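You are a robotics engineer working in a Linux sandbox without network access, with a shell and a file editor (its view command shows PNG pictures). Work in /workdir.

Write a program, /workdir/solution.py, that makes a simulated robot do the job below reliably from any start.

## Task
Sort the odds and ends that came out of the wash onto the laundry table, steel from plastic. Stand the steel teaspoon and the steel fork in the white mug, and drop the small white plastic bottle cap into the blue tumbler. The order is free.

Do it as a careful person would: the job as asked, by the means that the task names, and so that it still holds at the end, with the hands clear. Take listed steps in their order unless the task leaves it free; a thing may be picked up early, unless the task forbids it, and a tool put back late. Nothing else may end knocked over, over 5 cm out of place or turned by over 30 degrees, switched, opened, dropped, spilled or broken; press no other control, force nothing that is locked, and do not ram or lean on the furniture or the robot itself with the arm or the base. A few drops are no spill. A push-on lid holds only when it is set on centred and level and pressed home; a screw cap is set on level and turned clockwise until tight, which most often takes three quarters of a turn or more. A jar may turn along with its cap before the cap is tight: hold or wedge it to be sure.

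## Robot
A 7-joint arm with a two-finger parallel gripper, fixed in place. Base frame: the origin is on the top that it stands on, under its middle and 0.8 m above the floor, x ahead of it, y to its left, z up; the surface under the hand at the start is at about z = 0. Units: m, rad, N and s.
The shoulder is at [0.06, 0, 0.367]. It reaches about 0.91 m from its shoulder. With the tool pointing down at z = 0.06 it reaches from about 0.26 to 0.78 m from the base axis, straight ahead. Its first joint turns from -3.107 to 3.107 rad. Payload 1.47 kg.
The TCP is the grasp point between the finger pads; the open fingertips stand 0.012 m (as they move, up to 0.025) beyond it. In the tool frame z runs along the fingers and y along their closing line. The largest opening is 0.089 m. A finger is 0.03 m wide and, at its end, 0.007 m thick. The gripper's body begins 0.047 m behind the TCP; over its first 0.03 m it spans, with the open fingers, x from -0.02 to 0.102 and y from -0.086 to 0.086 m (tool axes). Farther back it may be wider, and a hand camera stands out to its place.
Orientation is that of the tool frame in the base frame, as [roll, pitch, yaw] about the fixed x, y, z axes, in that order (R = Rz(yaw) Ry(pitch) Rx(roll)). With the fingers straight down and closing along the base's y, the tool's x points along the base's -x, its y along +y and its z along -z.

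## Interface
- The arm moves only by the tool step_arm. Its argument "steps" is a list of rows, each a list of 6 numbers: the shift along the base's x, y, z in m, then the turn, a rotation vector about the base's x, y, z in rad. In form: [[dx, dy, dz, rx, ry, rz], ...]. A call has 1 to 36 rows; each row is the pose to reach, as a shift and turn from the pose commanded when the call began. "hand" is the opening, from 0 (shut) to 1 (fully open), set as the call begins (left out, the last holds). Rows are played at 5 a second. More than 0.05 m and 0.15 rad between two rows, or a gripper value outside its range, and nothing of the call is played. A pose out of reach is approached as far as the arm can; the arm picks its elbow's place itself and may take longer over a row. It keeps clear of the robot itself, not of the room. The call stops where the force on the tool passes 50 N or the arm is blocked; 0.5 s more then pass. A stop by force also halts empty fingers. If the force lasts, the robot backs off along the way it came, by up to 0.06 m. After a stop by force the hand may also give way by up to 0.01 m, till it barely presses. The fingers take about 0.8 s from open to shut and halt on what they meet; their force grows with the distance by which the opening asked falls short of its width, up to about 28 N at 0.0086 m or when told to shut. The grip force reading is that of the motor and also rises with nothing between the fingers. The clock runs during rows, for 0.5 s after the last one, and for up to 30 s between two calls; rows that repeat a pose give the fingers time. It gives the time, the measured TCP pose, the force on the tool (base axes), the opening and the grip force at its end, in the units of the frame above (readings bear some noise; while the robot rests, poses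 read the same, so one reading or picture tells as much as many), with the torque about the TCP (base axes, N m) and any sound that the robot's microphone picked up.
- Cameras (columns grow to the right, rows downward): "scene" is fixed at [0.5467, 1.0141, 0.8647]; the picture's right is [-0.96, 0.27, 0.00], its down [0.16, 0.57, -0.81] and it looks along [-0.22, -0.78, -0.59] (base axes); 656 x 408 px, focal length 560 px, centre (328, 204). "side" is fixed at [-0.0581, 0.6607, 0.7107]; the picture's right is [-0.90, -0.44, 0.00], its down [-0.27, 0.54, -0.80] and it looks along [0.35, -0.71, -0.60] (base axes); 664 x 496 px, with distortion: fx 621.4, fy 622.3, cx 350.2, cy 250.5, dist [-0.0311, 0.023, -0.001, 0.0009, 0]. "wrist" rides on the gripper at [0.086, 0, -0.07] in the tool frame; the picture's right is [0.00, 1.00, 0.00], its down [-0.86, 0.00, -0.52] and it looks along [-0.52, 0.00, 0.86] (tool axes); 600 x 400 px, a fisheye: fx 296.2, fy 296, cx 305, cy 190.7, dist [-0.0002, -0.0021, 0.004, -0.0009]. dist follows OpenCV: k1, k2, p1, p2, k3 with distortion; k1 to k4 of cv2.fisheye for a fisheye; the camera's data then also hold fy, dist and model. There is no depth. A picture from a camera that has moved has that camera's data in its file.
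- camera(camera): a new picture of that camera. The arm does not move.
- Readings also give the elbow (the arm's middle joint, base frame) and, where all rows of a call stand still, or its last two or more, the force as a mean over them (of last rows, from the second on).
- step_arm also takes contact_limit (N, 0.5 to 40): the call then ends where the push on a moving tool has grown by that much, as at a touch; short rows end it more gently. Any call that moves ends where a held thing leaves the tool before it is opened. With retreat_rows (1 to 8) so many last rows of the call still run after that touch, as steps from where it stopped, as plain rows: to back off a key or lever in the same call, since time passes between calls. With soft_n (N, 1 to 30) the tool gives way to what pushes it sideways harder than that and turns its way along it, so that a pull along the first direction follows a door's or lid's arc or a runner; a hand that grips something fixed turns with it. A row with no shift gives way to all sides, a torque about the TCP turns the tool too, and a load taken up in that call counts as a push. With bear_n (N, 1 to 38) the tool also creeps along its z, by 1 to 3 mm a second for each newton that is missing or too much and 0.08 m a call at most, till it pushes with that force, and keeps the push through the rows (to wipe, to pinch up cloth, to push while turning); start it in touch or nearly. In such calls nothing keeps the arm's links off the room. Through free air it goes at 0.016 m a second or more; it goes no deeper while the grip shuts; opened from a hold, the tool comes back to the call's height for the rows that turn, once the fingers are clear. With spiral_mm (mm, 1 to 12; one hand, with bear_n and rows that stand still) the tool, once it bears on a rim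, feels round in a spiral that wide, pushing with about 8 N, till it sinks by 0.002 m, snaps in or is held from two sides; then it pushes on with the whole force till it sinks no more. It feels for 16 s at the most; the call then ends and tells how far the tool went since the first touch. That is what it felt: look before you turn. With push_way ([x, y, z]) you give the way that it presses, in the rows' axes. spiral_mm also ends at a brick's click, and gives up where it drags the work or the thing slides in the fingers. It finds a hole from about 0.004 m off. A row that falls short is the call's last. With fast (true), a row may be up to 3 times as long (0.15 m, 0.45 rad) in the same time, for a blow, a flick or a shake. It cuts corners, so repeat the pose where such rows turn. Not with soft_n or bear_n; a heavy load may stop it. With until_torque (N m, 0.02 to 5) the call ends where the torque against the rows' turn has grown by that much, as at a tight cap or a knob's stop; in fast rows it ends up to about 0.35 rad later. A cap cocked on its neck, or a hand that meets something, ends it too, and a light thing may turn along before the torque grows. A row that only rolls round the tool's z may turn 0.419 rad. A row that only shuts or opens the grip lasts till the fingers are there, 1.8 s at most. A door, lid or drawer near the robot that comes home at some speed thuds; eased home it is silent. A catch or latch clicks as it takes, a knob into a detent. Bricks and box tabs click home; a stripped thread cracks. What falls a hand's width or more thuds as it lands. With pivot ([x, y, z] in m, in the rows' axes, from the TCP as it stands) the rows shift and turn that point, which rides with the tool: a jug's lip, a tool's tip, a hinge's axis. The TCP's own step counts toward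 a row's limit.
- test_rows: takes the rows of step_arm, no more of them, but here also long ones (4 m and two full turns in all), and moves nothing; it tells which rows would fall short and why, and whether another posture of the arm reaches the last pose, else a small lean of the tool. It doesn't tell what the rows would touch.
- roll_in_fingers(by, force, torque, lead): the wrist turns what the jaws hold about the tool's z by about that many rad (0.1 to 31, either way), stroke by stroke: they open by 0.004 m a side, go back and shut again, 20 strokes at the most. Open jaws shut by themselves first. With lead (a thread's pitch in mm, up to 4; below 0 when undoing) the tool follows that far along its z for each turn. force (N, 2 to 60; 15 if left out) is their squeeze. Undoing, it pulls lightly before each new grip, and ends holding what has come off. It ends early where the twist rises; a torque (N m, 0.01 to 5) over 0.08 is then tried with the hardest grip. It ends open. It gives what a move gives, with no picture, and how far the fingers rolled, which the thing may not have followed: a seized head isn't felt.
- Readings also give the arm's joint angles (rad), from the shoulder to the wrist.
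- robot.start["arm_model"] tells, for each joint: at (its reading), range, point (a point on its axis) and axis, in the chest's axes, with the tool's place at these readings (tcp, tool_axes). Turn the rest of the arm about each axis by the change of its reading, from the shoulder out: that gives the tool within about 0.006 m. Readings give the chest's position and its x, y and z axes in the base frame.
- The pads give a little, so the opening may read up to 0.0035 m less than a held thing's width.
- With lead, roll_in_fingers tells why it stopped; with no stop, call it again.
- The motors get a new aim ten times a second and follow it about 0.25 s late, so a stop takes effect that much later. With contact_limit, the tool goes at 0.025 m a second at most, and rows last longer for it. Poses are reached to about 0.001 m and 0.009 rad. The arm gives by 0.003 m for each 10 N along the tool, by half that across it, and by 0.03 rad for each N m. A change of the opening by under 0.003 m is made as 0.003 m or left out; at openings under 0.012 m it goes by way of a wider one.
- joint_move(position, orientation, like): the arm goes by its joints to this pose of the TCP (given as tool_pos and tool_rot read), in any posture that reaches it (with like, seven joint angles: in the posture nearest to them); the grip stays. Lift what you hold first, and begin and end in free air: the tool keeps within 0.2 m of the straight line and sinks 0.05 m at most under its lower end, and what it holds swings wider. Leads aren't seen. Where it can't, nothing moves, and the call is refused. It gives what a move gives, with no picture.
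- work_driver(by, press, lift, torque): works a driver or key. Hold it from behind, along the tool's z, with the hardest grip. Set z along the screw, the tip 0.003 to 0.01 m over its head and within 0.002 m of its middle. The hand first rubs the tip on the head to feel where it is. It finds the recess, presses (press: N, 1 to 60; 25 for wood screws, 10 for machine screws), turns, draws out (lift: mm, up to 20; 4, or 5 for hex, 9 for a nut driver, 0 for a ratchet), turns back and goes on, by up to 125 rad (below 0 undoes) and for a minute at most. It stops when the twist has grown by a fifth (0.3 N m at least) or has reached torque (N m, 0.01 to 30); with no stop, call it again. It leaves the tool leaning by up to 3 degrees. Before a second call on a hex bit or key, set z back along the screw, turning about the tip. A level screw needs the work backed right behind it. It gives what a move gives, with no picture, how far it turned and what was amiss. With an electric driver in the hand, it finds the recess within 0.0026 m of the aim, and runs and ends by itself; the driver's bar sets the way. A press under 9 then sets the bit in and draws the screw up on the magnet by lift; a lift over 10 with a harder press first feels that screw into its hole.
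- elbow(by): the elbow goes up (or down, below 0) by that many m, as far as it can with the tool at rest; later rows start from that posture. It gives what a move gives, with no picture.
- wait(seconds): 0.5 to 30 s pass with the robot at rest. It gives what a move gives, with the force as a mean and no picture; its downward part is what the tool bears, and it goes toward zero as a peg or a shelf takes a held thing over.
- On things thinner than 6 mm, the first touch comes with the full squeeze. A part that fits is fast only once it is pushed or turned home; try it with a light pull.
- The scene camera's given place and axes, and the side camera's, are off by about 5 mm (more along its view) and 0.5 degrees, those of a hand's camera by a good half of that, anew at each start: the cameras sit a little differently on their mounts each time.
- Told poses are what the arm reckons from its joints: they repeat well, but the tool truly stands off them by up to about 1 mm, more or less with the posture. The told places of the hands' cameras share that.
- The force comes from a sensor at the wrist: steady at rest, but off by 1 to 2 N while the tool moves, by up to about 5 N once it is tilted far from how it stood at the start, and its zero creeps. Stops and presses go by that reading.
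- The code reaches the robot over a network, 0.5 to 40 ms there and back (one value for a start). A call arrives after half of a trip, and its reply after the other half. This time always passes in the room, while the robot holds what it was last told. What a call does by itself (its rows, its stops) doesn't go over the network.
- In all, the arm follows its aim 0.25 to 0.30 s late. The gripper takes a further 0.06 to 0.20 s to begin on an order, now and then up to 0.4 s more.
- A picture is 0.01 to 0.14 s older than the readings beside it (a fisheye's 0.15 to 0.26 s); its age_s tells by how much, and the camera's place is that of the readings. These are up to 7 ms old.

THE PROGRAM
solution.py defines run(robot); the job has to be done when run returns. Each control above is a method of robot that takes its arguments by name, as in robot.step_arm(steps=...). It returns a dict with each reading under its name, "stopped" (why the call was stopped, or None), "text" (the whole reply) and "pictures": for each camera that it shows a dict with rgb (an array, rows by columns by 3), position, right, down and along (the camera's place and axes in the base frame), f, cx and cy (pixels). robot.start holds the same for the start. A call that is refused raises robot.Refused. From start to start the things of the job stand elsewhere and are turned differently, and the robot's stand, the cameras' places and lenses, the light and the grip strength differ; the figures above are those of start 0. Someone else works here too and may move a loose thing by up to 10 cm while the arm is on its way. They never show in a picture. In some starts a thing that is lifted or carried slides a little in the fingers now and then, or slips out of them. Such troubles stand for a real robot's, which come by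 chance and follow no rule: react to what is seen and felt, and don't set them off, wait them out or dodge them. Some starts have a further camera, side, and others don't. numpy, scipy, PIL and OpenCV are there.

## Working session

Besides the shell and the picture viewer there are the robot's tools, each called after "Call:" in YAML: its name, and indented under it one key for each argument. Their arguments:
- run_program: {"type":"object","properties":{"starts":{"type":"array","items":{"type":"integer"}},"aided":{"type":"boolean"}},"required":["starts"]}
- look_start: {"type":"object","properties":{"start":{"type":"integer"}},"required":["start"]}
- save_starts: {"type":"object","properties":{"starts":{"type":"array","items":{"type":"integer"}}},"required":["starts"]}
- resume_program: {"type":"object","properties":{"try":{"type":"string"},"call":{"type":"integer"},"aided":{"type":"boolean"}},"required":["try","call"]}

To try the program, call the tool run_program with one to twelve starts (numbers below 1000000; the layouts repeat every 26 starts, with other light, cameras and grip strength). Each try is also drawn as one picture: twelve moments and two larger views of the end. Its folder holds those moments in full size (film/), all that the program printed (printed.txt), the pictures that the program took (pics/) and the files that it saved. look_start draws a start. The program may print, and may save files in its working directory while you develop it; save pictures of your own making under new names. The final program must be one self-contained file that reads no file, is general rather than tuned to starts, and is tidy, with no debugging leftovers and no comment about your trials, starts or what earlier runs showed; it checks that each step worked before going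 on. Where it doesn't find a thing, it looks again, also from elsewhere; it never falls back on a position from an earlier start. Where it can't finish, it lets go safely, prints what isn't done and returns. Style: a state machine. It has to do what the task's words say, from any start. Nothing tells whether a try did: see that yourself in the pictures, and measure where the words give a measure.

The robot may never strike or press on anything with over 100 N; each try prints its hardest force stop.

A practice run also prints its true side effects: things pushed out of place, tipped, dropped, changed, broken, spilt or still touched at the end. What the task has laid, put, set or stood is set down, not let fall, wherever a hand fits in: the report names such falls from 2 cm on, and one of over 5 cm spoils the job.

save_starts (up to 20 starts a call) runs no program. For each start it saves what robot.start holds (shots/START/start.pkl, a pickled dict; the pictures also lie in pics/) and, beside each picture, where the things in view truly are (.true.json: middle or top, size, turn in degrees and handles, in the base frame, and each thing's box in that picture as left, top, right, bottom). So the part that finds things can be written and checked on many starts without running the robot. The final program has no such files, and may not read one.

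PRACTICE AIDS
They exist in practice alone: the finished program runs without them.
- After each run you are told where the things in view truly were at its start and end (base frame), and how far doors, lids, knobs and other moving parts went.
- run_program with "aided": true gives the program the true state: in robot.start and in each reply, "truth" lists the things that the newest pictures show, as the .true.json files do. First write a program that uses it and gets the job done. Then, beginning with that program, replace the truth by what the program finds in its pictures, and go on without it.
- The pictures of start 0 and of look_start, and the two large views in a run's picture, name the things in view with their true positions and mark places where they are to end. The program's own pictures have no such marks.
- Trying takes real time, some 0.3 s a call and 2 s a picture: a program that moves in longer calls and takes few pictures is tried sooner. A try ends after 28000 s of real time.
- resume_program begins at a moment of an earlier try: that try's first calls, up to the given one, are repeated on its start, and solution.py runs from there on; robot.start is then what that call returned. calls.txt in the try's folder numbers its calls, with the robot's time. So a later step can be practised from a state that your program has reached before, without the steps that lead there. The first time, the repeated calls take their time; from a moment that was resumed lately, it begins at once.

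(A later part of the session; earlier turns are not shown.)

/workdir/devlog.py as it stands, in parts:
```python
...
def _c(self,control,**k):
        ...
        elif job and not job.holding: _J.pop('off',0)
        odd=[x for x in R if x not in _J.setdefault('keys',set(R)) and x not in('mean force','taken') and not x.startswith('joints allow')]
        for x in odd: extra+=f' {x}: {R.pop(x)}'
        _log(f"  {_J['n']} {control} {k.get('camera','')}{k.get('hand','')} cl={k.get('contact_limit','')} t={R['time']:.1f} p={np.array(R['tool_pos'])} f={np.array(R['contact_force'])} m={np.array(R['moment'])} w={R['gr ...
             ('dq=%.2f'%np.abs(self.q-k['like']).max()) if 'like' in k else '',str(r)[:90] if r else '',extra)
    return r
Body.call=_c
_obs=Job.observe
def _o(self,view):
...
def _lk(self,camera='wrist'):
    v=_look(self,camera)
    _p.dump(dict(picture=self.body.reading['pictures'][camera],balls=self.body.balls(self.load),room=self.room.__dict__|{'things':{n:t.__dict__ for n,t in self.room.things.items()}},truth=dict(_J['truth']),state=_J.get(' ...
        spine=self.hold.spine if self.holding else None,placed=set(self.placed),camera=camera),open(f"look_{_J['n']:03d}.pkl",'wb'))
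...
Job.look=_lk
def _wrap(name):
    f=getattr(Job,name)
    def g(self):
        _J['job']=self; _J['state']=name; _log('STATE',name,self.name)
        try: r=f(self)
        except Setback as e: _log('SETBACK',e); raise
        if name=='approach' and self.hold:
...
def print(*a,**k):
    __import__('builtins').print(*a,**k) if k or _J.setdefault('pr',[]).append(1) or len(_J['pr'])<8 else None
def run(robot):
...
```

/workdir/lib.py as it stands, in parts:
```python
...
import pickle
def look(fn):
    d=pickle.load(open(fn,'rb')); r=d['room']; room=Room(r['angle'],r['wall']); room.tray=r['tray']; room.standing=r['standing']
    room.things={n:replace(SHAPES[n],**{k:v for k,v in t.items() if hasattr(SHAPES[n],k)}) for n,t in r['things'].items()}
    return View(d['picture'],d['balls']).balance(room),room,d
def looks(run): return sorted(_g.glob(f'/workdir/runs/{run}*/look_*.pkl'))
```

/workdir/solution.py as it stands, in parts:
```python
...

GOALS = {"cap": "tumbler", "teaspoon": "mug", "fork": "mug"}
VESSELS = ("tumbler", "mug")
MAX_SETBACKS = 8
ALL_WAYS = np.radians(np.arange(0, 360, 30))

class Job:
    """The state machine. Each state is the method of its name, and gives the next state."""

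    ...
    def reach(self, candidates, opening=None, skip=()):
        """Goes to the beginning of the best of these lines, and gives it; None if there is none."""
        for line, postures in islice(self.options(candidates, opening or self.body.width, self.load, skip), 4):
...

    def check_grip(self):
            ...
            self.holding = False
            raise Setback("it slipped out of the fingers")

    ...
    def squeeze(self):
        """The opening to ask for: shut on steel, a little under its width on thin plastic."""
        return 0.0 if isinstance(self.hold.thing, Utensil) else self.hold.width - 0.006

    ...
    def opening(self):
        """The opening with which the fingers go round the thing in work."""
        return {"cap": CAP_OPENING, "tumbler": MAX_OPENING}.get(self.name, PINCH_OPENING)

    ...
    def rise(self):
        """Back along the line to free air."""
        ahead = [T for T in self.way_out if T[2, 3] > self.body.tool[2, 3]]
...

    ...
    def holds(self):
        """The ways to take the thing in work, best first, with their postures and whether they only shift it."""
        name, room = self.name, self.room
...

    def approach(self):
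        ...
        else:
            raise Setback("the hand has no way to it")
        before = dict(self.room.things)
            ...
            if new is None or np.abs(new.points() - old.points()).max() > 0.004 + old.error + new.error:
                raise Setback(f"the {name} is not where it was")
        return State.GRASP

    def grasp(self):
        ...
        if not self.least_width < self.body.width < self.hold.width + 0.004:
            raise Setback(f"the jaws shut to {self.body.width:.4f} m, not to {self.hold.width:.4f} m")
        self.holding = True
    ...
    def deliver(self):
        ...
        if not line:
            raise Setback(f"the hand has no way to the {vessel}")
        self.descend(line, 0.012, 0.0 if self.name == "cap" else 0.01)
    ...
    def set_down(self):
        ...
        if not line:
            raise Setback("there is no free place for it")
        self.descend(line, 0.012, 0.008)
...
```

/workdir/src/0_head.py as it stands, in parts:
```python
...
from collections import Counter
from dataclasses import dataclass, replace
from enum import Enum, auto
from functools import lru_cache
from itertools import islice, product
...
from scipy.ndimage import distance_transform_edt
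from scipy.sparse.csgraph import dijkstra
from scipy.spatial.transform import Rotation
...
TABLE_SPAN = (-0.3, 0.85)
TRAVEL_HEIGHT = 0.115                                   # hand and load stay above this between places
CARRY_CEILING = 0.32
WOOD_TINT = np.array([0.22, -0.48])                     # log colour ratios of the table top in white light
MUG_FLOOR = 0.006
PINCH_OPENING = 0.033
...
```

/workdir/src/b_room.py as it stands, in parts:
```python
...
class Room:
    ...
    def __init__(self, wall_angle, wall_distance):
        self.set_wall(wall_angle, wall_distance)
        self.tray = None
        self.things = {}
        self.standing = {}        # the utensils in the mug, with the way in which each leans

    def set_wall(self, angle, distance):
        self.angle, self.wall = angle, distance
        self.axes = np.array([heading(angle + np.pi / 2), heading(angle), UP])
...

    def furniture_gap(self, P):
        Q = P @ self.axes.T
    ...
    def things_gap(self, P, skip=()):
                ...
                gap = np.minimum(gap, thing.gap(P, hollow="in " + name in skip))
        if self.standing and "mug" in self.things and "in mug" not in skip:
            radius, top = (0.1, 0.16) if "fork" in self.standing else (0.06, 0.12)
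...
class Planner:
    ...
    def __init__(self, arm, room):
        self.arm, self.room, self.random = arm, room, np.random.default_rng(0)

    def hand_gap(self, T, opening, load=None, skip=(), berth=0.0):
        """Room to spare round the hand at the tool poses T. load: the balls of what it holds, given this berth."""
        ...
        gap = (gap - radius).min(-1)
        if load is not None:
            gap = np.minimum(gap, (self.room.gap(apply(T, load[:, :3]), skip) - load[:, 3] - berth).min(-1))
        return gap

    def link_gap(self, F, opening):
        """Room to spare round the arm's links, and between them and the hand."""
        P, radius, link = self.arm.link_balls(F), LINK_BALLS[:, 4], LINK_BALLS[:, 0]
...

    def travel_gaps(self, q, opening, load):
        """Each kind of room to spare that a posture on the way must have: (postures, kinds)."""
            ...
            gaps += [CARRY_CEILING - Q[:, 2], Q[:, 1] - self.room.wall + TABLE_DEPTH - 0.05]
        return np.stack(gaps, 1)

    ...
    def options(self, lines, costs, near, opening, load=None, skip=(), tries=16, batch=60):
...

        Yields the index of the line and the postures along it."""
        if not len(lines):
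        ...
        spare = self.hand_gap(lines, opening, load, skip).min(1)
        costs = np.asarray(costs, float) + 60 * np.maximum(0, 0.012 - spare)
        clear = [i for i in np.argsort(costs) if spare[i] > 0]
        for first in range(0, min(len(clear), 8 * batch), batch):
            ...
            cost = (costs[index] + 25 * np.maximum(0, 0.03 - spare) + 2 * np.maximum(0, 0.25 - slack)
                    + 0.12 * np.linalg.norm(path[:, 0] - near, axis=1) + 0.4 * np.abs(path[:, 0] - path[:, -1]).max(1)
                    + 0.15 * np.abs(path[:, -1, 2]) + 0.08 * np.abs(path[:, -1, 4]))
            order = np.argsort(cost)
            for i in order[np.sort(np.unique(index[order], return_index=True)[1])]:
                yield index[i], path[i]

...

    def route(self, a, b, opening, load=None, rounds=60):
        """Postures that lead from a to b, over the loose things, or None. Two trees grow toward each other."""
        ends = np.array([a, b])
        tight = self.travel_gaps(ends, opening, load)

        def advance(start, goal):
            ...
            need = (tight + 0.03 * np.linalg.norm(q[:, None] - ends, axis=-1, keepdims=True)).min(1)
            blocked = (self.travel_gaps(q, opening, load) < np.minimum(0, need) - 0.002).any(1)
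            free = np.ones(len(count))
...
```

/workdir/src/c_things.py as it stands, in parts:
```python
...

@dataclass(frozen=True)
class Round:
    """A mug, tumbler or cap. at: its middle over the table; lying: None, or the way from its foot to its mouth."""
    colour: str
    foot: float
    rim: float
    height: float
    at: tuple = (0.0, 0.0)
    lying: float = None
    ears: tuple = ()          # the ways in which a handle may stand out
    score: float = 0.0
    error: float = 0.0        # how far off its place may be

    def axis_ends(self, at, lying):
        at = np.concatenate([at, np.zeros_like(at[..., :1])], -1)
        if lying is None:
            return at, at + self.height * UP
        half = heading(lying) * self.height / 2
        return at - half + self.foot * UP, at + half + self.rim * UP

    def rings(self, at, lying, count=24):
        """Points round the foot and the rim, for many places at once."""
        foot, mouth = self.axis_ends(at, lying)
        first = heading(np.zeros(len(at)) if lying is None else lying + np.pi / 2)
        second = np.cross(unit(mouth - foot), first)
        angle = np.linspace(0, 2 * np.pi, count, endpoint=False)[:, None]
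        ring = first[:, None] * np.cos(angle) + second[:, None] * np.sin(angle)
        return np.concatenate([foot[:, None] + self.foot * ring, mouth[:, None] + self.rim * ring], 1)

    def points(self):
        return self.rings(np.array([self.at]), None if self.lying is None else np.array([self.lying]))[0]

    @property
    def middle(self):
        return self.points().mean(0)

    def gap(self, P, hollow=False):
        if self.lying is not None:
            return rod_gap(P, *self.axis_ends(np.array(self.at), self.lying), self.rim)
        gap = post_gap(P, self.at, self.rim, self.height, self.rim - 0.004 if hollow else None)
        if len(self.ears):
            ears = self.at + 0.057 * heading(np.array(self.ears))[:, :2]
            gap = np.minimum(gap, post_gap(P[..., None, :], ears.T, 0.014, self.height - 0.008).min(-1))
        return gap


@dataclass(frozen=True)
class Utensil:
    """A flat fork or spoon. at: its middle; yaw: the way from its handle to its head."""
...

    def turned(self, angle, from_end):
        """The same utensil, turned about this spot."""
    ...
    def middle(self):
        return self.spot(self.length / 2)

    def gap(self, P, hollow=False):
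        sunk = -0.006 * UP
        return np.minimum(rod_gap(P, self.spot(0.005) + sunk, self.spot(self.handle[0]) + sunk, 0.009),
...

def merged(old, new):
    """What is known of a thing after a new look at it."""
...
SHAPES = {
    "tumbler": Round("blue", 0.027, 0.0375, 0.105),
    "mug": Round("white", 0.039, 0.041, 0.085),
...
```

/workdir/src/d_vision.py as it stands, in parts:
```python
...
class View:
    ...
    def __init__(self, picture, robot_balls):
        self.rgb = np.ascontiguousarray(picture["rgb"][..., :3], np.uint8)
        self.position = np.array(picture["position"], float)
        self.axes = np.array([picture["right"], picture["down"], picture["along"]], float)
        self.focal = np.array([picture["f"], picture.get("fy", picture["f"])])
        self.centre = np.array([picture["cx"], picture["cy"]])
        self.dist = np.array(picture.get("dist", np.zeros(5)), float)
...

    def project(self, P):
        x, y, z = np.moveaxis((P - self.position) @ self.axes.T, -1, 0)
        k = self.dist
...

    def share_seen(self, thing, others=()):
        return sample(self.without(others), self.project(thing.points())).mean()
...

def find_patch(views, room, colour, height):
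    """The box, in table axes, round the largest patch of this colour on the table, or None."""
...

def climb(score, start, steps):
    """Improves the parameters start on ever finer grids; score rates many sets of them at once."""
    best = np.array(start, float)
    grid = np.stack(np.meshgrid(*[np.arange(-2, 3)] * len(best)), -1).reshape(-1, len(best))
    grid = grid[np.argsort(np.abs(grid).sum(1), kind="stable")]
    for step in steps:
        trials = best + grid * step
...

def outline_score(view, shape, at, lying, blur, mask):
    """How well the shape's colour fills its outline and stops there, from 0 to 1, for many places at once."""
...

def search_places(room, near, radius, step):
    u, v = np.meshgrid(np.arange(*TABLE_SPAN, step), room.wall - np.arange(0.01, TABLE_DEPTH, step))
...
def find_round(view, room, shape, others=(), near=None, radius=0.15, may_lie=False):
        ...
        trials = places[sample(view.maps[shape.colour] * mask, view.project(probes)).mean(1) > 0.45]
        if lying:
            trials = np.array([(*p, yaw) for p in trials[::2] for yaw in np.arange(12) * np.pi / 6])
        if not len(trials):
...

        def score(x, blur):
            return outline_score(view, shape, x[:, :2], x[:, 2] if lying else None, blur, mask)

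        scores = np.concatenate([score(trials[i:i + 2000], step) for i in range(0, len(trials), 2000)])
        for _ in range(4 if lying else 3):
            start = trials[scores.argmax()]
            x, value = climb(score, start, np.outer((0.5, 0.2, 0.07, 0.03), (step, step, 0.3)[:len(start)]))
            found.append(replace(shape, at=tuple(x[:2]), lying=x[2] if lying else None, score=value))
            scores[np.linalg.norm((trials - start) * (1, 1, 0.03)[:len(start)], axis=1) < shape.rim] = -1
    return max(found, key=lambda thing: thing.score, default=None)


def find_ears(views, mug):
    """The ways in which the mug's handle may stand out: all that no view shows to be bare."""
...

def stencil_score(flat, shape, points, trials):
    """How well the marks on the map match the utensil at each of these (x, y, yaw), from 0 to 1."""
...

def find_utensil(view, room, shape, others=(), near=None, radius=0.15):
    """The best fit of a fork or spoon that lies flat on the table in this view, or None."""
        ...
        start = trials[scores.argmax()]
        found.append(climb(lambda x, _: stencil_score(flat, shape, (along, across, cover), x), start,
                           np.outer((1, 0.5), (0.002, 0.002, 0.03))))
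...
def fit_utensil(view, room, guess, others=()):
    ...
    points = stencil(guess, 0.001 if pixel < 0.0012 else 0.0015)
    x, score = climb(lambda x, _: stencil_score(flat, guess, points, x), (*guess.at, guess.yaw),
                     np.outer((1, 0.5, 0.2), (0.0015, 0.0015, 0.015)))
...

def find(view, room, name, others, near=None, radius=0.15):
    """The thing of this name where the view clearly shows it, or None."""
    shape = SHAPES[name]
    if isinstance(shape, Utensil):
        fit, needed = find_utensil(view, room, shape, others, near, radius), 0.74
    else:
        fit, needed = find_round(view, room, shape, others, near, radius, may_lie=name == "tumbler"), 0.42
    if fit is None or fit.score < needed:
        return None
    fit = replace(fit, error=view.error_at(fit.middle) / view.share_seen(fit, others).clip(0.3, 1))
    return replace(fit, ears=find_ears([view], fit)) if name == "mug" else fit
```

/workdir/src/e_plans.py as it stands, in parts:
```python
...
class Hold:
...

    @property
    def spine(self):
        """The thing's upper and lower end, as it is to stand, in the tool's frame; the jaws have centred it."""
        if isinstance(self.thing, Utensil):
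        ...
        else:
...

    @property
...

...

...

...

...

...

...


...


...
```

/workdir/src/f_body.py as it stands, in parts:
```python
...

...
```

View /workdir/pics/a.png

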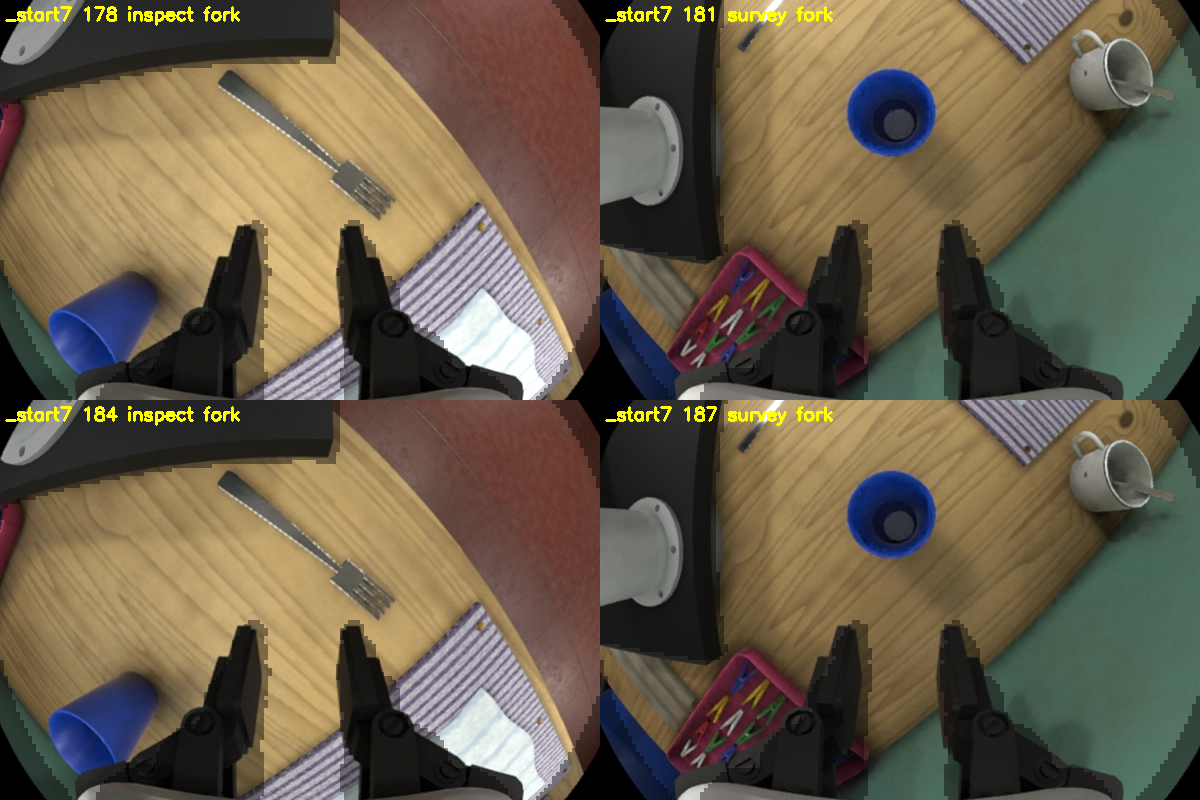

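```bash
cd /workdir && mkdir -p old && cp -r src old/src_017 && cp lib.py old/ && python - <<'E'
import re
p='src/d_vision.py'; s=open(p).read()
def sub(a,b,cnt=1):
    global s
    assert s.count(a)>=1,a
    s=s.replace(a,b,cnt)
def cut(a,b,new):
    global s
    i=s.index(a); j=s.index(b,i) if b else len(s); s=s[:i]+new+s[j:]
sub('''        self.position = np.array(picture["position"], float)
        self.axes = np.array([picture["right"], picture["down"], picture["along"]], float)
''','''        self.position = np.array(picture["position"], float)
        self.axes = np.array([picture["right"], picture["down"], picture["along"]], float)
        self.told = self.position, self.axes
''')
sub('''    def project(self, P):
''','''    def remount(self, offset):
        """Shifts and turns the camera from its told place, in its own axes."""
        position, axes = self.told
        self.position, self.axes = position + offset[:3] @ axes, Rotation.from_rotvec(offset[3:]).as_matrix().T @ axes

    def project(self, P):
''')
sub('''    def share_seen(''','''    def share_of(self, colour, P):
        """The share of each row of points that shows this colour, and the share that is in sight at all."""
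        uv = self.project(P)
        seen = sample(self.open, uv)
        return (sample(self.maps[colour], uv) * seen).sum(-1) / (seen.sum(-1) + 1e-6), seen.mean(-1)

    def share_seen(''')
cut('def find_patch','def climb','''def find_tray(views, room):
    """The box, in table axes, round the pink tray, or None. It errs on the large side."""
    u, v = np.meshgrid(np.arange(-0.6, 0.9, 0.004), room.wall - np.arange(0, TABLE_DEPTH, 0.004))
    votes = looks = 1e-3
    for view in views:
        uv, weight = view.project(room.to_base(u, v, TRAY_HEIGHT)), 3 if view.fisheye else 1
        votes = votes + weight * sample(view.maps["pink"] * view.open, uv)
        looks = looks + weight * sample(view.open, uv)
    mask = cv2.morphologyEx(((votes > 0.4 * looks) & (looks > 0.5)).astype(np.uint8), cv2.MORPH_CLOSE, np.ones((5, 5)))
    count, labels, stats, _ = cv2.connectedComponentsWithStats(cv2.morphologyEx(mask, cv2.MORPH_OPEN, np.ones((3, 3))))
    if count < 2 or stats[1:, cv2.CC_STAT_AREA].max() < 250:
        return None
    patch = labels == 1 + stats[1:, cv2.CC_STAT_AREA].argmax()
    return np.array([(u[patch].min() - 0.05, v[patch].min(), -1), (u[patch].max(), room.wall, TRAY_HEIGHT + 0.004)])


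def fit_tray(views, room):
    """The tray's box with its two sides toward the work set where the best views show them."""
    box = room.tray.copy()
    for corner, axis, outward in ((1, 0, 1), (0, 1, -1)):
        edges = box[corner, axis] + outward * np.arange(-0.05, 0.04, 0.001)
        along = box[1 - corner, 1 - axis] - outward * np.linspace(-0.04, -0.17, 30)
        u, v = (edges[:, None], along)[::1 - 2 * axis]
        found = []
        for view in views:
            (foot, seen), (rim, _) = (view.share_of("pink", room.to_base(u, v, z)) for z in (0.005, TRAY_HEIGHT))
            if min(foot.max(), rim.max()) > 0.7:
                last = min(np.flatnonzero(foot > 0.5)[-1], np.flatnonzero(rim > 0.5)[-1])
                if last < len(edges) - 8 and seen[last:last + 8].min() > 0.4:
                    found.append((view.error_at(room.to_base(u, v).mean((0, 1))), edges[last]))
        if found:
            box[corner, axis] = np.median([edge for _, edge in sorted(found)[:3]]) + outward * 0.003
    return box


''')
cut('def outline_score','def search_places','''def outline_score(view, shape, at, lying, blur, mask, bleed=1.0):
    """How well the shape's colour fills its outline and stops there, from 0 to 1, for many places at once.

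    bleed: by how many pixels the colour runs over the outline."""
    uv = view.project(shape.rings(at, lying))
    corner = np.take_along_axis(uv, (uv @ heading(np.linspace(0, 2 * np.pi, 24, endpoint=False))[:, :2].T)
                                .argmax(1)[..., None], 1)
    edge = np.roll(corner, -1, 1) - corner
    length = np.linalg.norm(edge, axis=-1)
    outward = (edge[..., ::-1] * (1, -1) / (length[..., None] + 1e-9))[:, :, None]
    rim = corner[:, :, None] + np.array([1 / 6, 1 / 2, 5 / 6])[:, None] * edge[:, :, None]
    rim = rim + np.reshape(bleed, (-1, 1, 1, 1)) * outward
    middle = uv.mean(1)[:, None, None]
    pixels = view.focal[0] / np.linalg.norm(np.c_[at, np.zeros(len(at))] - view.position, axis=1)
    band = np.maximum(1.2, (blur + 0.0012) * pixels)[:, None, None, None]
    layers = np.dstack([view.maps[shape.colour], mask, view.maps.get("deep " + shape.colour, view.maps[shape.colour])])
    inside, outside, core = (sample(layers, p) for p in (rim - band * outward, rim + band * outward, (rim + middle) / 2))
    weight = length[..., None] * inside[..., 1] * outside[..., 1]
    total = np.maximum(weight.sum((1, 2)), 0.7 * 3 * length.sum(1))
    contrast = (weight * (inside[..., 0] - outside[..., 0])).sum((1, 2)) / total
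    filled = (weight * core[..., 2]).sum((1, 2)) / (weight.sum((1, 2)) + 1e-6)
    return contrast * (0.4 + 0.6 * filled)


''')
cut('        def score(x, blur):','    return max(found, key=lambda thing','''        def score(x, blur):
            return outline_score(view, shape, x[:, :2], x[:, 3] if lying else None, blur, mask, x[:, 2].clip(0, 2.5))

        scores = np.concatenate([score(trials[i:i + 2000], step) for i in range(0, len(trials), 2000)])
        size = trials.shape[1]
        for _ in range(4 if lying else 2):
            start = trials[scores.argmax()]
            if scores.max() > 0.15:
                x = climb(score, start, np.outer((0.5, 0.2, 0.07, 0.03), (step, step, 3, 0.3)[:size]))[0]
                found.append(replace(shape, at=tuple(x[:2]), lying=x[3] if lying else None,
                                     score=float(score(x[None], shape.rim / 12)[0])))
            scores[np.linalg.norm((trials - start) * (1, 1, 0, 0.03)[:size], axis=1) < shape.rim] = -1
''')
sub('''        if lying:
            trials = np.array([(*p, yaw)''','''        trials = np.c_[trials, np.ones(len(trials))]
        if lying:
            trials = np.array([(*p, yaw)''')
sub('''    grid = np.stack(np.meshgrid(*[np.arange(-2, 3)] * len(best)), -1).reshape(-1, len(best))
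    grid = grid[np.argsort(np.abs(grid).sum(1), kind="stable")]
''','''    grid = np.stack(np.meshgrid(*[np.arange(-2, 3)] * len(best)), -1).reshape(-1, len(best))
    grid = grid[np.argsort(np.abs(grid).sum(1), kind="stable")[:140]]
''')
open(p,'w').write(s)
p='src/c_things.py'; s=open(p).read(); sub('Round("blue", 0.027,','Round("blue", 0.028,'); open(p,'w').write(s)
p='src/0_head.py'; s=open(p).read(); sub('MUG_FLOOR','TRAY_HEIGHT = 0.035\nMUG_FLOOR'); open(p,'w').write(s)
E
cat > t12.py <<'E'
# round-thing scores (true and false) on recorded looks
from lib import *
import sys,time
from multiprocessing import Pool
cv2.setNumThreads(1)
def one(fn):
    v,room,d=look(fn); R=[]; T={}
    for n,t in d['truth'].items():
        c=np.array(t['centre']); yaw=np.radians(t['yaw'])
        if n=='mug': c=c-0.0147*heading(yaw)
        if n in d['placed'] or (d['spine'] is not None and n==d['name']): continue
        if isinstance(SHAPES[n],Utensil):
            if c[2]<0.02: T[n]=replace(SHAPES[n],at=tuple(c[:2]),yaw=yaw)
        elif c[2]<0.06: T[n]=replace(SHAPES[n],at=tuple(c[:2]),lying=np.radians(85) if n=='tumbler' and c[2]<0.045 else None)
    oth=[]
    for n in SHAPES:
        if n in T:
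            if isinstance(SHAPES[n],Round):
                t0=time.time(); f=find_round(v,room,SHAPES[n],oth,may_lie=n=='tumbler'); dt=time.time()-t0
                g=find_round(v,room,SHAPES[n],oth+[T[n]],may_lie=n=='tumbler')
                R.append((fn[14:-4],n,v.share_seen(T[n],oth),f.score if f else 0,np.linalg.norm(np.subtract(f.at,T[n].at)) if f else 9,g.score if g else 0,dt,v.error_at(T[n].middle)))
            oth.append(T[n])
    return R
if __name__=='__main__':
    R=sum(Pool(2).map(one,looks(sys.argv[1])[::int(sys.argv[2])]),[])
    for n in('tumbler','mug','cap'):
        r=[x for x in R if x[1]==n]; vis=[x for x in r if x[2]>0.9]
        print(n,len(vis),'score',np.percentile([x[3] for x in vis],(0,2,10,50)),'err',np.percentile([x[4] for x in vis],(50,90,100)),'t %.2f'%np.mean([x[6] for x in r]))
        print('  low',[(x[0],round(x[3],2)) for x in sorted(vis,key=lambda x:x[3])[:3]])
        print('  false',[(x[0],round(x[5],2)) for x in sorted(r,key=lambda x:-x[5])[:4]])
        print('  off',[(x[0],round(float(x[2]),2),round(x[3],2),round(float(x[4]),3)) for x in sorted([x for x in r if 0.014<x[4]<9],key=lambda x:-x[3])[:4]])
E
OMP_NUM_THREADS=1 timeout 550 python t12.py 017 2
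```

```text
tumbler 60 score [0.521 0.653 0.713 0.836] err [0.005 0.011 0.015] t 0.07
  low [('017_start0/look_006', 0.52), ('017_start5/look_043', 0.65), ('017_start4/look_057', 0.68)]
  false [('017_start7/look_166', 0.18), ('017_start7/look_077', 0.12), ('017_start2/look_156', 0.11), ('017_start0/look_006', 0)]
  off [('017_start7/look_166', 0.92, 0.73, 0.015), ('017_start7/look_172', 0.91, 0.72, 0.015), ('017_start7/look_101', 0.92, 0.71, 0.015), ('017_start2/look_156', 0.56, 0.64, 0.026)]
mug 61 score [0.689 0.698 0.723 0.863] err [0.002 0.007 0.008] t 0.03
  low [('017_start6/look_063', 0.69), ('017_start6/look_081', 0.7), ('017_start6/look_120', 0.7)]
  false [('017_start7/look_055', 0.4), ('017_start0/look_147', 0.39), ('017_start5/look_147', 0.39), ('017_start0/look_119', 0.39)]
  off [('017_start7/look_055', 0.0, 0.4, 0.66), ('017_start4/look_029', 0.0, 0.34, 0.762), ('017_start3/look_204', 0.62, 0.33, 0.386), ('017_start8/look_020', 0.0, 0.32, 0.413)]
cap 48 score [0.78  0.911 0.996 1.   ] err [0.003 0.006 0.008] t 0.10
  low [('017_start3/look_145', 0.78), ('017_start0/look_101', 0.92), ('017_start2/look_007', 0.96)]
  false [('017_start3/look_073', 0.73), ('017_start4/look_009', 0.73), ('017_start0/look_147', 0.72), ('017_start3/look_061', 0.72)]
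  off [('017_start3/look_073', 0.0, 0.73, 0.301), ('017_start3/look_061', 0.0, 0.72, 0.301), ('017_start3/look_067', 0.0, 0.71, 0.3), ('017_start3/look_030', 0.01, 0.64, 0.221)]
```

```bash
cd /workdir && export OMP_NUM_THREADS=1; sed -i "s/room.tray=find_patch(V.values(),room,'pink',0.035); mat=.*/room.tray=mat=find_tray(V.values(),room)/; s/f.score>0.45/f.score>(0.4 if f.score and getattr(f,'colour','')=='blue' else 0.55)/; /^    for o in out\[:26:3\]/d" t3.py; grep -n find_patch *.py | grep -v solution; timeout 500 python t3.py 60
cat > t13.py <<'E'
from lib import *
ims=[]
for fn in ('017_start3/look_073','017_start4/look_009','017_start0/look_147','017_start3/look_030'):
    v,room,d=look('runs/'+fn+'.pkl'); oth=[t for n,t in room.things.items()]
    f=find_round(v,room,SHAPES['cap'],oth); print(f and (f.score,f.at))
    im=v.rgb.copy()
    if f:
        for p in v.project(f.points()): cv2.circle(im,tuple(p.round().astype(int)),1,(255,0,0),-1)
    ims.append(im)
save('pics/a.png',tile(ims,2))
E
python t13.py
```

```text
t5.py:8:    lo,hi=find_patch(V.values(),room,'pink',0.035); room.tray=(np.array(lo)+(0,0.008,0),np.array(hi)-(0.018,0,0)); room.things=layout(l)
scene tumbler 60 / 60 score [0.433 0.703 0.847] err [0.009 0.017 0.026] bad []
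scene mug 58 / 58 score [0.667 0.833 0.919] err [0.009 0.017 0.027] bad []
scene cap 58 / 60 score [0.737 0.917 0.982] err [0.011 0.019 0.029] bad [(7, 1.0, 0.88), (3, 0.2, 0.51)]
scene fork 52 / 60 score [0.757 0.817 0.87 ] err [0.008 0.015 0.021] bad [(38, 0.5, 0.71), (0, 1.0, 0.64), (1, 1.0, 0.64)]
scene teaspoon 55 / 60 score [0.745 0.836 0.888] err [0.009 0.017 0.028] bad [(35, 0.6, 0.74), (25, 0.7, 0.71), (4, 1.0, 0.68)]
side tumbler 58 / 60 score [0.36  0.653 0.86 ] err [0.006 0.011 0.022] bad [(4, 1.0, 0.6), (5, 0.6, 0.58)]
side mug 58 / 58 score [0.704 0.816 0.915] err [0.006 0.011 0.015] bad []
side cap 59 / 60 score [0.667 0.892 0.98 ] err [0.006 0.011 0.023] bad [(107, 0.4, 0.43)]
side fork 44 / 60 score [0.711 0.768 0.884] err [0.005 0.01  0.017] bad [(1000, 0.2, 0.76), (50, 0.5, 0.75), (32, 1.0, 0.73)]
side teaspoon 51 / 60 score [0.753 0.829 0.906] err [0.006 0.012 0.018] bad [(9, 0.5, 0.73), (38, 1.0, 0.71), (50, 0.9, 0.66)]
wrist tumbler 48 / 60 score [0.363 0.434 0.701] err [0.005 0.008 0.034] bad [(3, 0.3, 0), (4, 0.0, 0), (8, 0.3, 0)]
wrist mug 48 / 58 score [0.365 0.687 0.914] err [0.004 0.007 0.011] bad [(41, 0.4, 0.51), (7, 0.4, 0.48), (30, 0.1, 0.34)]
wrist cap 43 / 60 score [0.65  0.886 0.979] err [0.004 0.007 0.01 ] bad [(27, 0.0, 0.77), (1005, 0.0, 0.73), (29, 0.0, 0.71)]
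wrist fork 33 / 60 score [0.729 0.776 0.869] err [0.005 0.007 0.008] bad [(11, 0.1, 0.72), (8, 0.8, 0.71), (13, 0.2, 0.71)]
wrist teaspoon 32 / 60 score [0.707 0.845 0.907] err [0.004 0.007 0.009] bad [(51, 0.7, 0.82), (26, 0.2, 0.81), (1005, 1.0, 0.71)]
(0.49612284730436373, (np.float64(0.42082500000000017), np.float64(0.20889499999999717)))
(0.5263910765366678, (np.float64(0.705778824834807), np.float64(0.12687271087124455)))
(0.7176132863025814, (np.float64(0.571534449112838), np.float64(-0.039846203051152836)))
(0.31608278153760655, (np.float64(0.27462500000000023), np.float64(0.4529299999999958)))
```

View /workdir/pics/a.png

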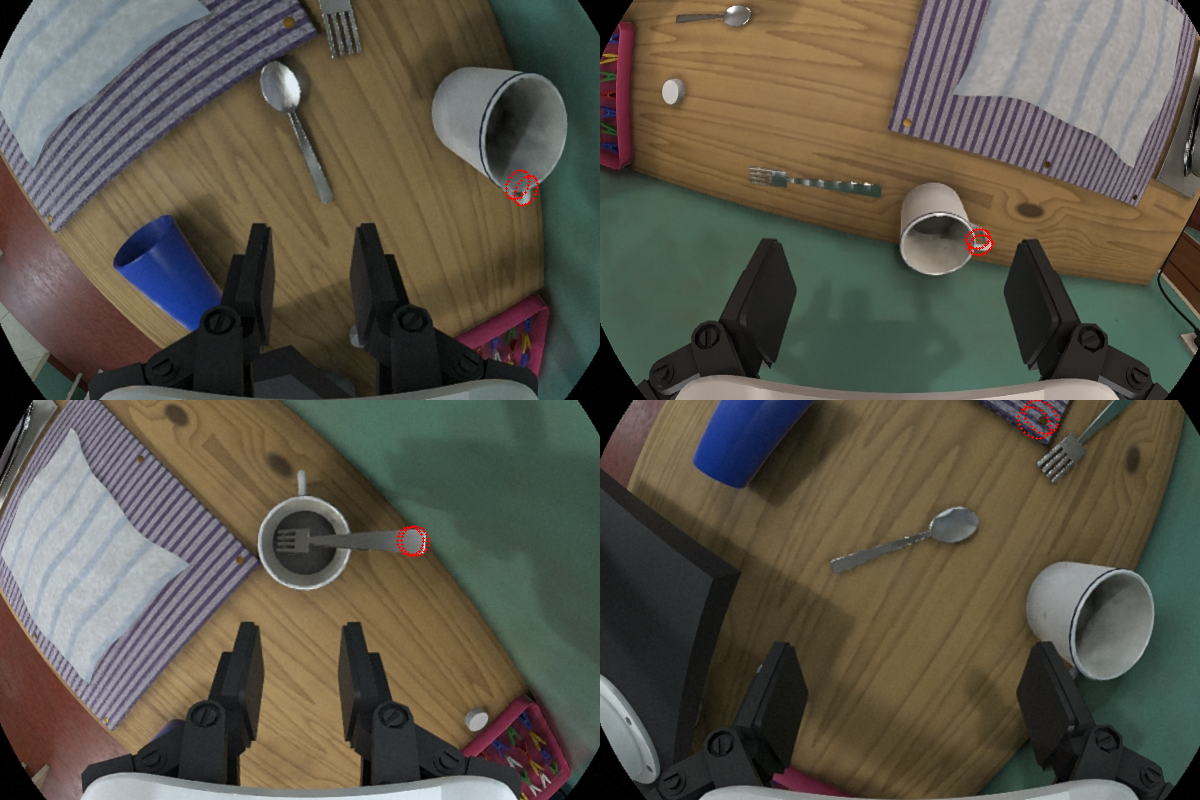

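```bash
cd /workdir && cat > ed.py <<'E'
class F:
    def __init__(s,p): s.p='/workdir/src/'+p; s.t=open(s.p).read()
    def sub(s,a,b):
        assert s.t.count(a)==1,(s.t.count(a),a); s.t=s.t.replace(a,b); s.w(); return s
    def cut(s,a,b,new):
        assert s.t.count(a)==1,(s.t.count(a),a)
        i=s.t.index(a); j=s.t.index(b,i+1) if b else len(s.t); s.t=s.t[:i]+new+s.t[j:]; s.w(); return s
    def w(s): open(s.p,'w').write(s.t)
E
python - <<'E'
from ed import F
f=F('0_head.py')
f.sub('from scipy.sparse','from scipy.optimize import least_squares\nfrom scipy.sparse')
f.sub('CARRY_CEILING = 0.32\n','')

f=F('b_room.py')
f.cut('        self.tray = None','    def set_wall','''        self.tray = None
        self.things = {}
        self.standing = {}        # the utensils in the mug
        self.wood = np.zeros((2 * GRID_REACH,) * 2, bool)     # where bare table has been seen, over the base's x and y

''')
f.sub('''    def furniture_gap''','''    def wood_gap(self, P):
        """How far points lie, seen from above, inside the open wooden part of the table."""
        cells = (P[..., :2] / GRID_CELL + GRID_REACH).round().astype(int).clip(0, 2 * GRID_REACH - 1)
        return self.wood_depth[cells[..., 0], cells[..., 1]]

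    def add_wood(self, shows_wood):
        """Widens the known wooden part by the table points for which shows_wood holds."""
        P = (np.stack(np.mgrid[:2 * GRID_REACH, :2 * GRID_REACH, :1], -1)[:, :, 0] - (GRID_REACH, GRID_REACH, 0)) * GRID_CELL
        self.wood |= shows_wood(P)
        for thing in self.things.values():
            self.wood |= thing.gap(P) < 0.01
        wood = cv2.morphologyEx(self.wood.astype(np.uint8), cv2.MORPH_CLOSE, np.ones((5, 5))) > 0
        wood &= self.on_table(P) & (box_gap(P + PLATE[0][2] * UP, *PLATE) > 0)
        self.wood_depth = (distance_transform_edt(wood) - distance_transform_edt(~wood)) * GRID_CELL

    def landing_gap(self, P, skip=()):
        """How far points lie, seen from above, from places where a falling thing would do harm or be lost."""
        vessels = [self.things[name] for name in VESSELS if name in self.things and name not in skip]
        return np.minimum.reduce([self.wood_gap(P)] + [vessel.gap(P * (1, 1, 0)) for vessel in vessels])

    def furniture_gap''')
f.cut('        if self.standing and "mug"','        return gap\n\n    def gap','''        for utensil in self.standing.values():
            gap = np.minimum(gap, utensil.handle_gap(P) - (0 if "in mug" in skip else 0.015))
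''')
f.sub('''np.random.default_rng(0)
''','''np.random.default_rng(0)
        self.whim = 0.0           # how much chance has a say, so that a new try differs from a failed one
''')
f.sub('def travel_gaps(self, q, opening, load):','def travel_gaps(self, q, opening, load, landing):')
f.cut('        if load is not None:\n            Q =','        return np.stack(gaps, 1)','''        if load is not None:
            middle = apply(T, load[:, :3]).mean(1)
            gaps += [0.32 - middle[:, 2], middle @ self.room.axes[1] - self.room.wall + TABLE_DEPTH - 0.05]
            if landing:
                gaps += [0.3 * (0.23 - middle[:, 2]), 0.3 * (landing(middle) - 0.06)]
''')
f.sub('Yields the index of the line and the postures along it.','Yields the index of the line, the postures along it and its cost.')
f.sub('''60 * np.maximum(0, 0.012 - spare)
''','''60 * np.maximum(0, 0.012 - spare) + self.whim * self.random.random(len(lines))
''')
f.sub('''+ 0.12 * np.linalg.norm(path[:, 0] - near, axis=1) + 0.4 * np.abs(path[:, 0] - path[:, -1]).max(1)
                    + 0.15''','''+ (0.12 if load is None else 0.25) * np.linalg.norm(path[:, 0] - near, axis=1)
                    + 0.4 * np.abs(path[:, 0] - path[:, -1]).max(1) + 0.15''')
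f.sub('yield index[i], path[i]','yield index[i], path[i], cost[i]')
f.sub('''load=None, rounds=60):
        """Postures that lead from a to b, over the loose things, or None. Two trees grow toward each other."""''','''load=None, landing=None, rounds=60):
        """Postures that lead from a to b, over the loose things, or None. Two trees grow toward each other.

        With landing, a measure like Room.landing_gap, the load keeps low and over the open table."""''')
f.sub('self.travel_gaps(ends, opening, load)','self.travel_gaps(ends, opening, load, landing)')
f.sub('self.travel_gaps(q, opening, load) <','self.travel_gaps(q, opening, load, landing) <')
F('0_head.py').sub('TRAVEL_HEIGHT','GRID_CELL, GRID_REACH = 0.01, 90                        # the map of the table: cell size, cells to each side\nTRAVEL_HEIGHT').sub('PLATE = ','GOALS = {"cap": "tumbler", "teaspoon": "mug", "fork": "mug"}\nVESSELS = ("tumbler", "mug")\n\nPLATE = ')

f=F('c_things.py')
f.sub('''    error: float = 0.0        # how far off its place may be
''','''    error: float = 0.0        # how far off its place may be
    sightings: tuple = ()
''')
f.sub('''        return self.points().mean(0)
''','''        return self.points().mean(0)

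    @property
    def grip_spot(self):
        return np.r_[self.at, 0]

    @property
    def landmark(self):
        """The point of it that a view pins down best."""
        return np.r_[self.at, 0.8 * self.height if self.lying is None else self.rim]

    def moved(self, grip_spot, angle):
        return replace(self, at=tuple(grip_spot[:2]))
''')
f.sub('''    error: float = 0.0

''','''    error: float = 0.0
    sightings: tuple = ()

''')
f.cut('    def turned','    def points','''    @property
    def grip_spot(self):
        return self.spot(0.01)

    def turned(self, angle, from_end):
        """The same utensil, turned about this spot."""
        at = self.spot(from_end) + (self.length / 2 - from_end) * heading(self.yaw + angle)
        return replace(self, at=tuple(at[:2]), yaw=self.yaw + angle)

    def moved(self, grip_spot, angle):
        return replace(self, at=tuple((self.middle + grip_spot - self.grip_spot)[:2])).turned(angle, 0.01)

''')
f.sub('''        return self.spot(self.length / 2)
''','''        return self.spot(self.length / 2)

    landmark = middle
''')
f.cut('def merged','SHAPES','''@dataclass(frozen=True)
class Standing:
    """A utensil that stands in the mug, from the tip of its head to the end of its handle."""
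    foot: np.ndarray
    top: np.ndarray

    def at_height(self, z):
        return self.foot + (self.top - self.foot) * (z - self.foot[2]) / (self.top - self.foot)[2]

    def points(self):
        return (np.array([self.foot, self.top])[:, None] + 0.01 * heading(np.arange(4) * np.pi / 2)).reshape(-1, 3)

    def handle_gap(self, P):
        """Distance from the part that stands out of the mug."""
        return rod_gap(P, self.at_height(0.08), self.top, 0.007)

    def gap(self, P):
        return np.minimum(rod_gap(P, self.foot, self.top, 0.005), rod_gap(P, self.foot, self.at_height(0.035), 0.009))


def has_moved(old, new):
    return np.linalg.norm(new.points() - old.points(), axis=1).mean() > old.error + new.error + 0.003


def merged(old, new):
    """What is known of a thing after a new look at it."""
    if old is None or has_moved(old, new):
        return new
    best = replace(new if new.error < 1.3 * old.error else old, sightings=old.sightings + new.sightings)
    if isinstance(best, Round):
        return replace(best, ears=tuple(way for way in new.ears if way in old.ears) or new.ears)
    return best


''')

f=F('d_vision.py')
f.cut('def stencil_score','def find_utensil','''def stencil_match(marks, P, cover):
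    """How well the marks at each row of points P match the stencil's cover, from 0 to 1."""
    odd, valid = np.moveaxis(marks.read(P), -1, 0)
    count = valid.sum(1, keepdims=True) + 1e-6
    a = valid * (odd - (valid * odd).sum(1, keepdims=True) / count)
    b = valid * (cover - (valid * cover).sum(1, keepdims=True) / count)
    match = (a * b).sum(1) / np.sqrt(((a * a).sum(1) + 0.004 * count[:, 0]) * (b * b).sum(1) + 1e-9)
    return match * np.sqrt(np.minimum(1, (valid * cover).sum(1) / cover.sum() / 0.85))


def flat_score(flat, points, trials):
    """How well a utensil's stencil matches the map at each of these (x, y, yaw)."""
    along, across, cover = points
    P = (np.c_[trials[:, :2], np.zeros(len(trials))][:, None] + heading(trials[:, 2])[:, None] * along[:, None]
         + heading(trials[:, 2] + np.pi / 2)[:, None] * across[:, None])
    return stencil_match(flat, P, cover)


''')
f.sub('stencil_score(flat, shape, (along','flat_score(flat, (along').sub('stencil_score(flat, guess, points','flat_score(flat, points')
f.cut('def find(view',None,'''def find(view, room, name, others, near=None, radius=0.15):
    """The thing of this name where the view clearly shows it, or None."""
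    shape = SHAPES[name]
    if isinstance(shape, Utensil):
        fit = find_utensil(view, room, shape, others, near, radius)
    else:
        fit = find_round(view, room, shape, others, near, radius, may_lie=name == "tumbler")
    if fit is None or fit.score < {"tumbler": 0.45, "mug": 0.55, "cap": 0.8}.get(name, 0.74):
        return None
    fit = replace(fit, error=view.error_at(fit.middle) / view.share_seen(fit, others).clip(0.3, 1))
    return replace(fit, ears=find_ears([view], fit)) if name == "mug" else fit


class Change:
    """What is new in and round a vessel: a map, level with its rim, of how two views from one place differ."""

    def __init__(self, view, vessel, earlier_view, earlier_vessel):
        self.eye, self.vessel = view.position, vessel
        P = np.stack(np.meshgrid(*[np.arange(-160, 160) * 0.001] * 2, vessel.height), -1)[:, :, 0]
        then = earlier_vessel if has_moved(earlier_vessel, vessel) else vessel
        layers = []
        for v, at in ((view, vessel.at), (earlier_view, then.at)):
            uv = v.project(P + np.r_[at, 0])
            layers.append((np.dstack(tints(cv2.GaussianBlur(sample(v.smooth, uv), (0, 0), 1))), sample(v.open, uv) > 0.9))
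        (now, now_seen), (before, before_seen) = layers
        valid = now_seen & before_seen
        self.step = now - before - (np.median((now - before)[valid], 0) if valid.any() else 0)
        odd = ramp(np.linalg.norm(self.step * (1, 1, 0.6), axis=-1), 0.05, 0.2)
        self.layers = np.dstack([odd * valid, valid]).astype(np.float32)

    def cells(self, P):
        """Where the lines of sight to these points cross the map, and whether the vessel's side leaves them free."""
        level = self.eye + (P - self.eye) * ((self.vessel.height - self.eye[2]) / (P[..., 2:] - self.eye[2]))
        offset = level[..., :2] - self.vessel.at
        free = (P[..., 2] > self.vessel.height) | (np.linalg.norm(offset, axis=-1) < self.vessel.rim)
        return offset / 0.001 + 160, free

    def read(self, P):
        cells, free = self.cells(P)
        return sample(self.layers, cells) * free[..., None]


def find_standing(change, shape):
    """The best fit of a utensil that has been stood in the mug, and its score."""
    mug, (along, across, cover) = change.vessel, stencil(shape, 0.002)

    def ends(x):
        foot = np.c_[x[:, :2], np.full(len(x), MUG_FLOOR)]
        return foot, foot + shape.length * (heading(x[:, 2]) * np.sin(x[:, 3:]) + UP * np.cos(x[:, 3:]))

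    def score(x, _=None, pick=slice(None)):
        foot, top = ends(x)
        P = (foot[:, None] + (top - foot)[:, None] * (0.5 - along[pick, None] / shape.length)
             + heading(x[:, 2] + np.pi / 2)[:, None] * across[pick, None])
        inside = (np.linalg.norm(x[:, :2] - mug.at, axis=1) < mug.foot - 0.004) & (x[:, 3] > 0.1) & (x[:, 3] < 0.8)
        return stencil_match(change, P, cover[pick]) * inside

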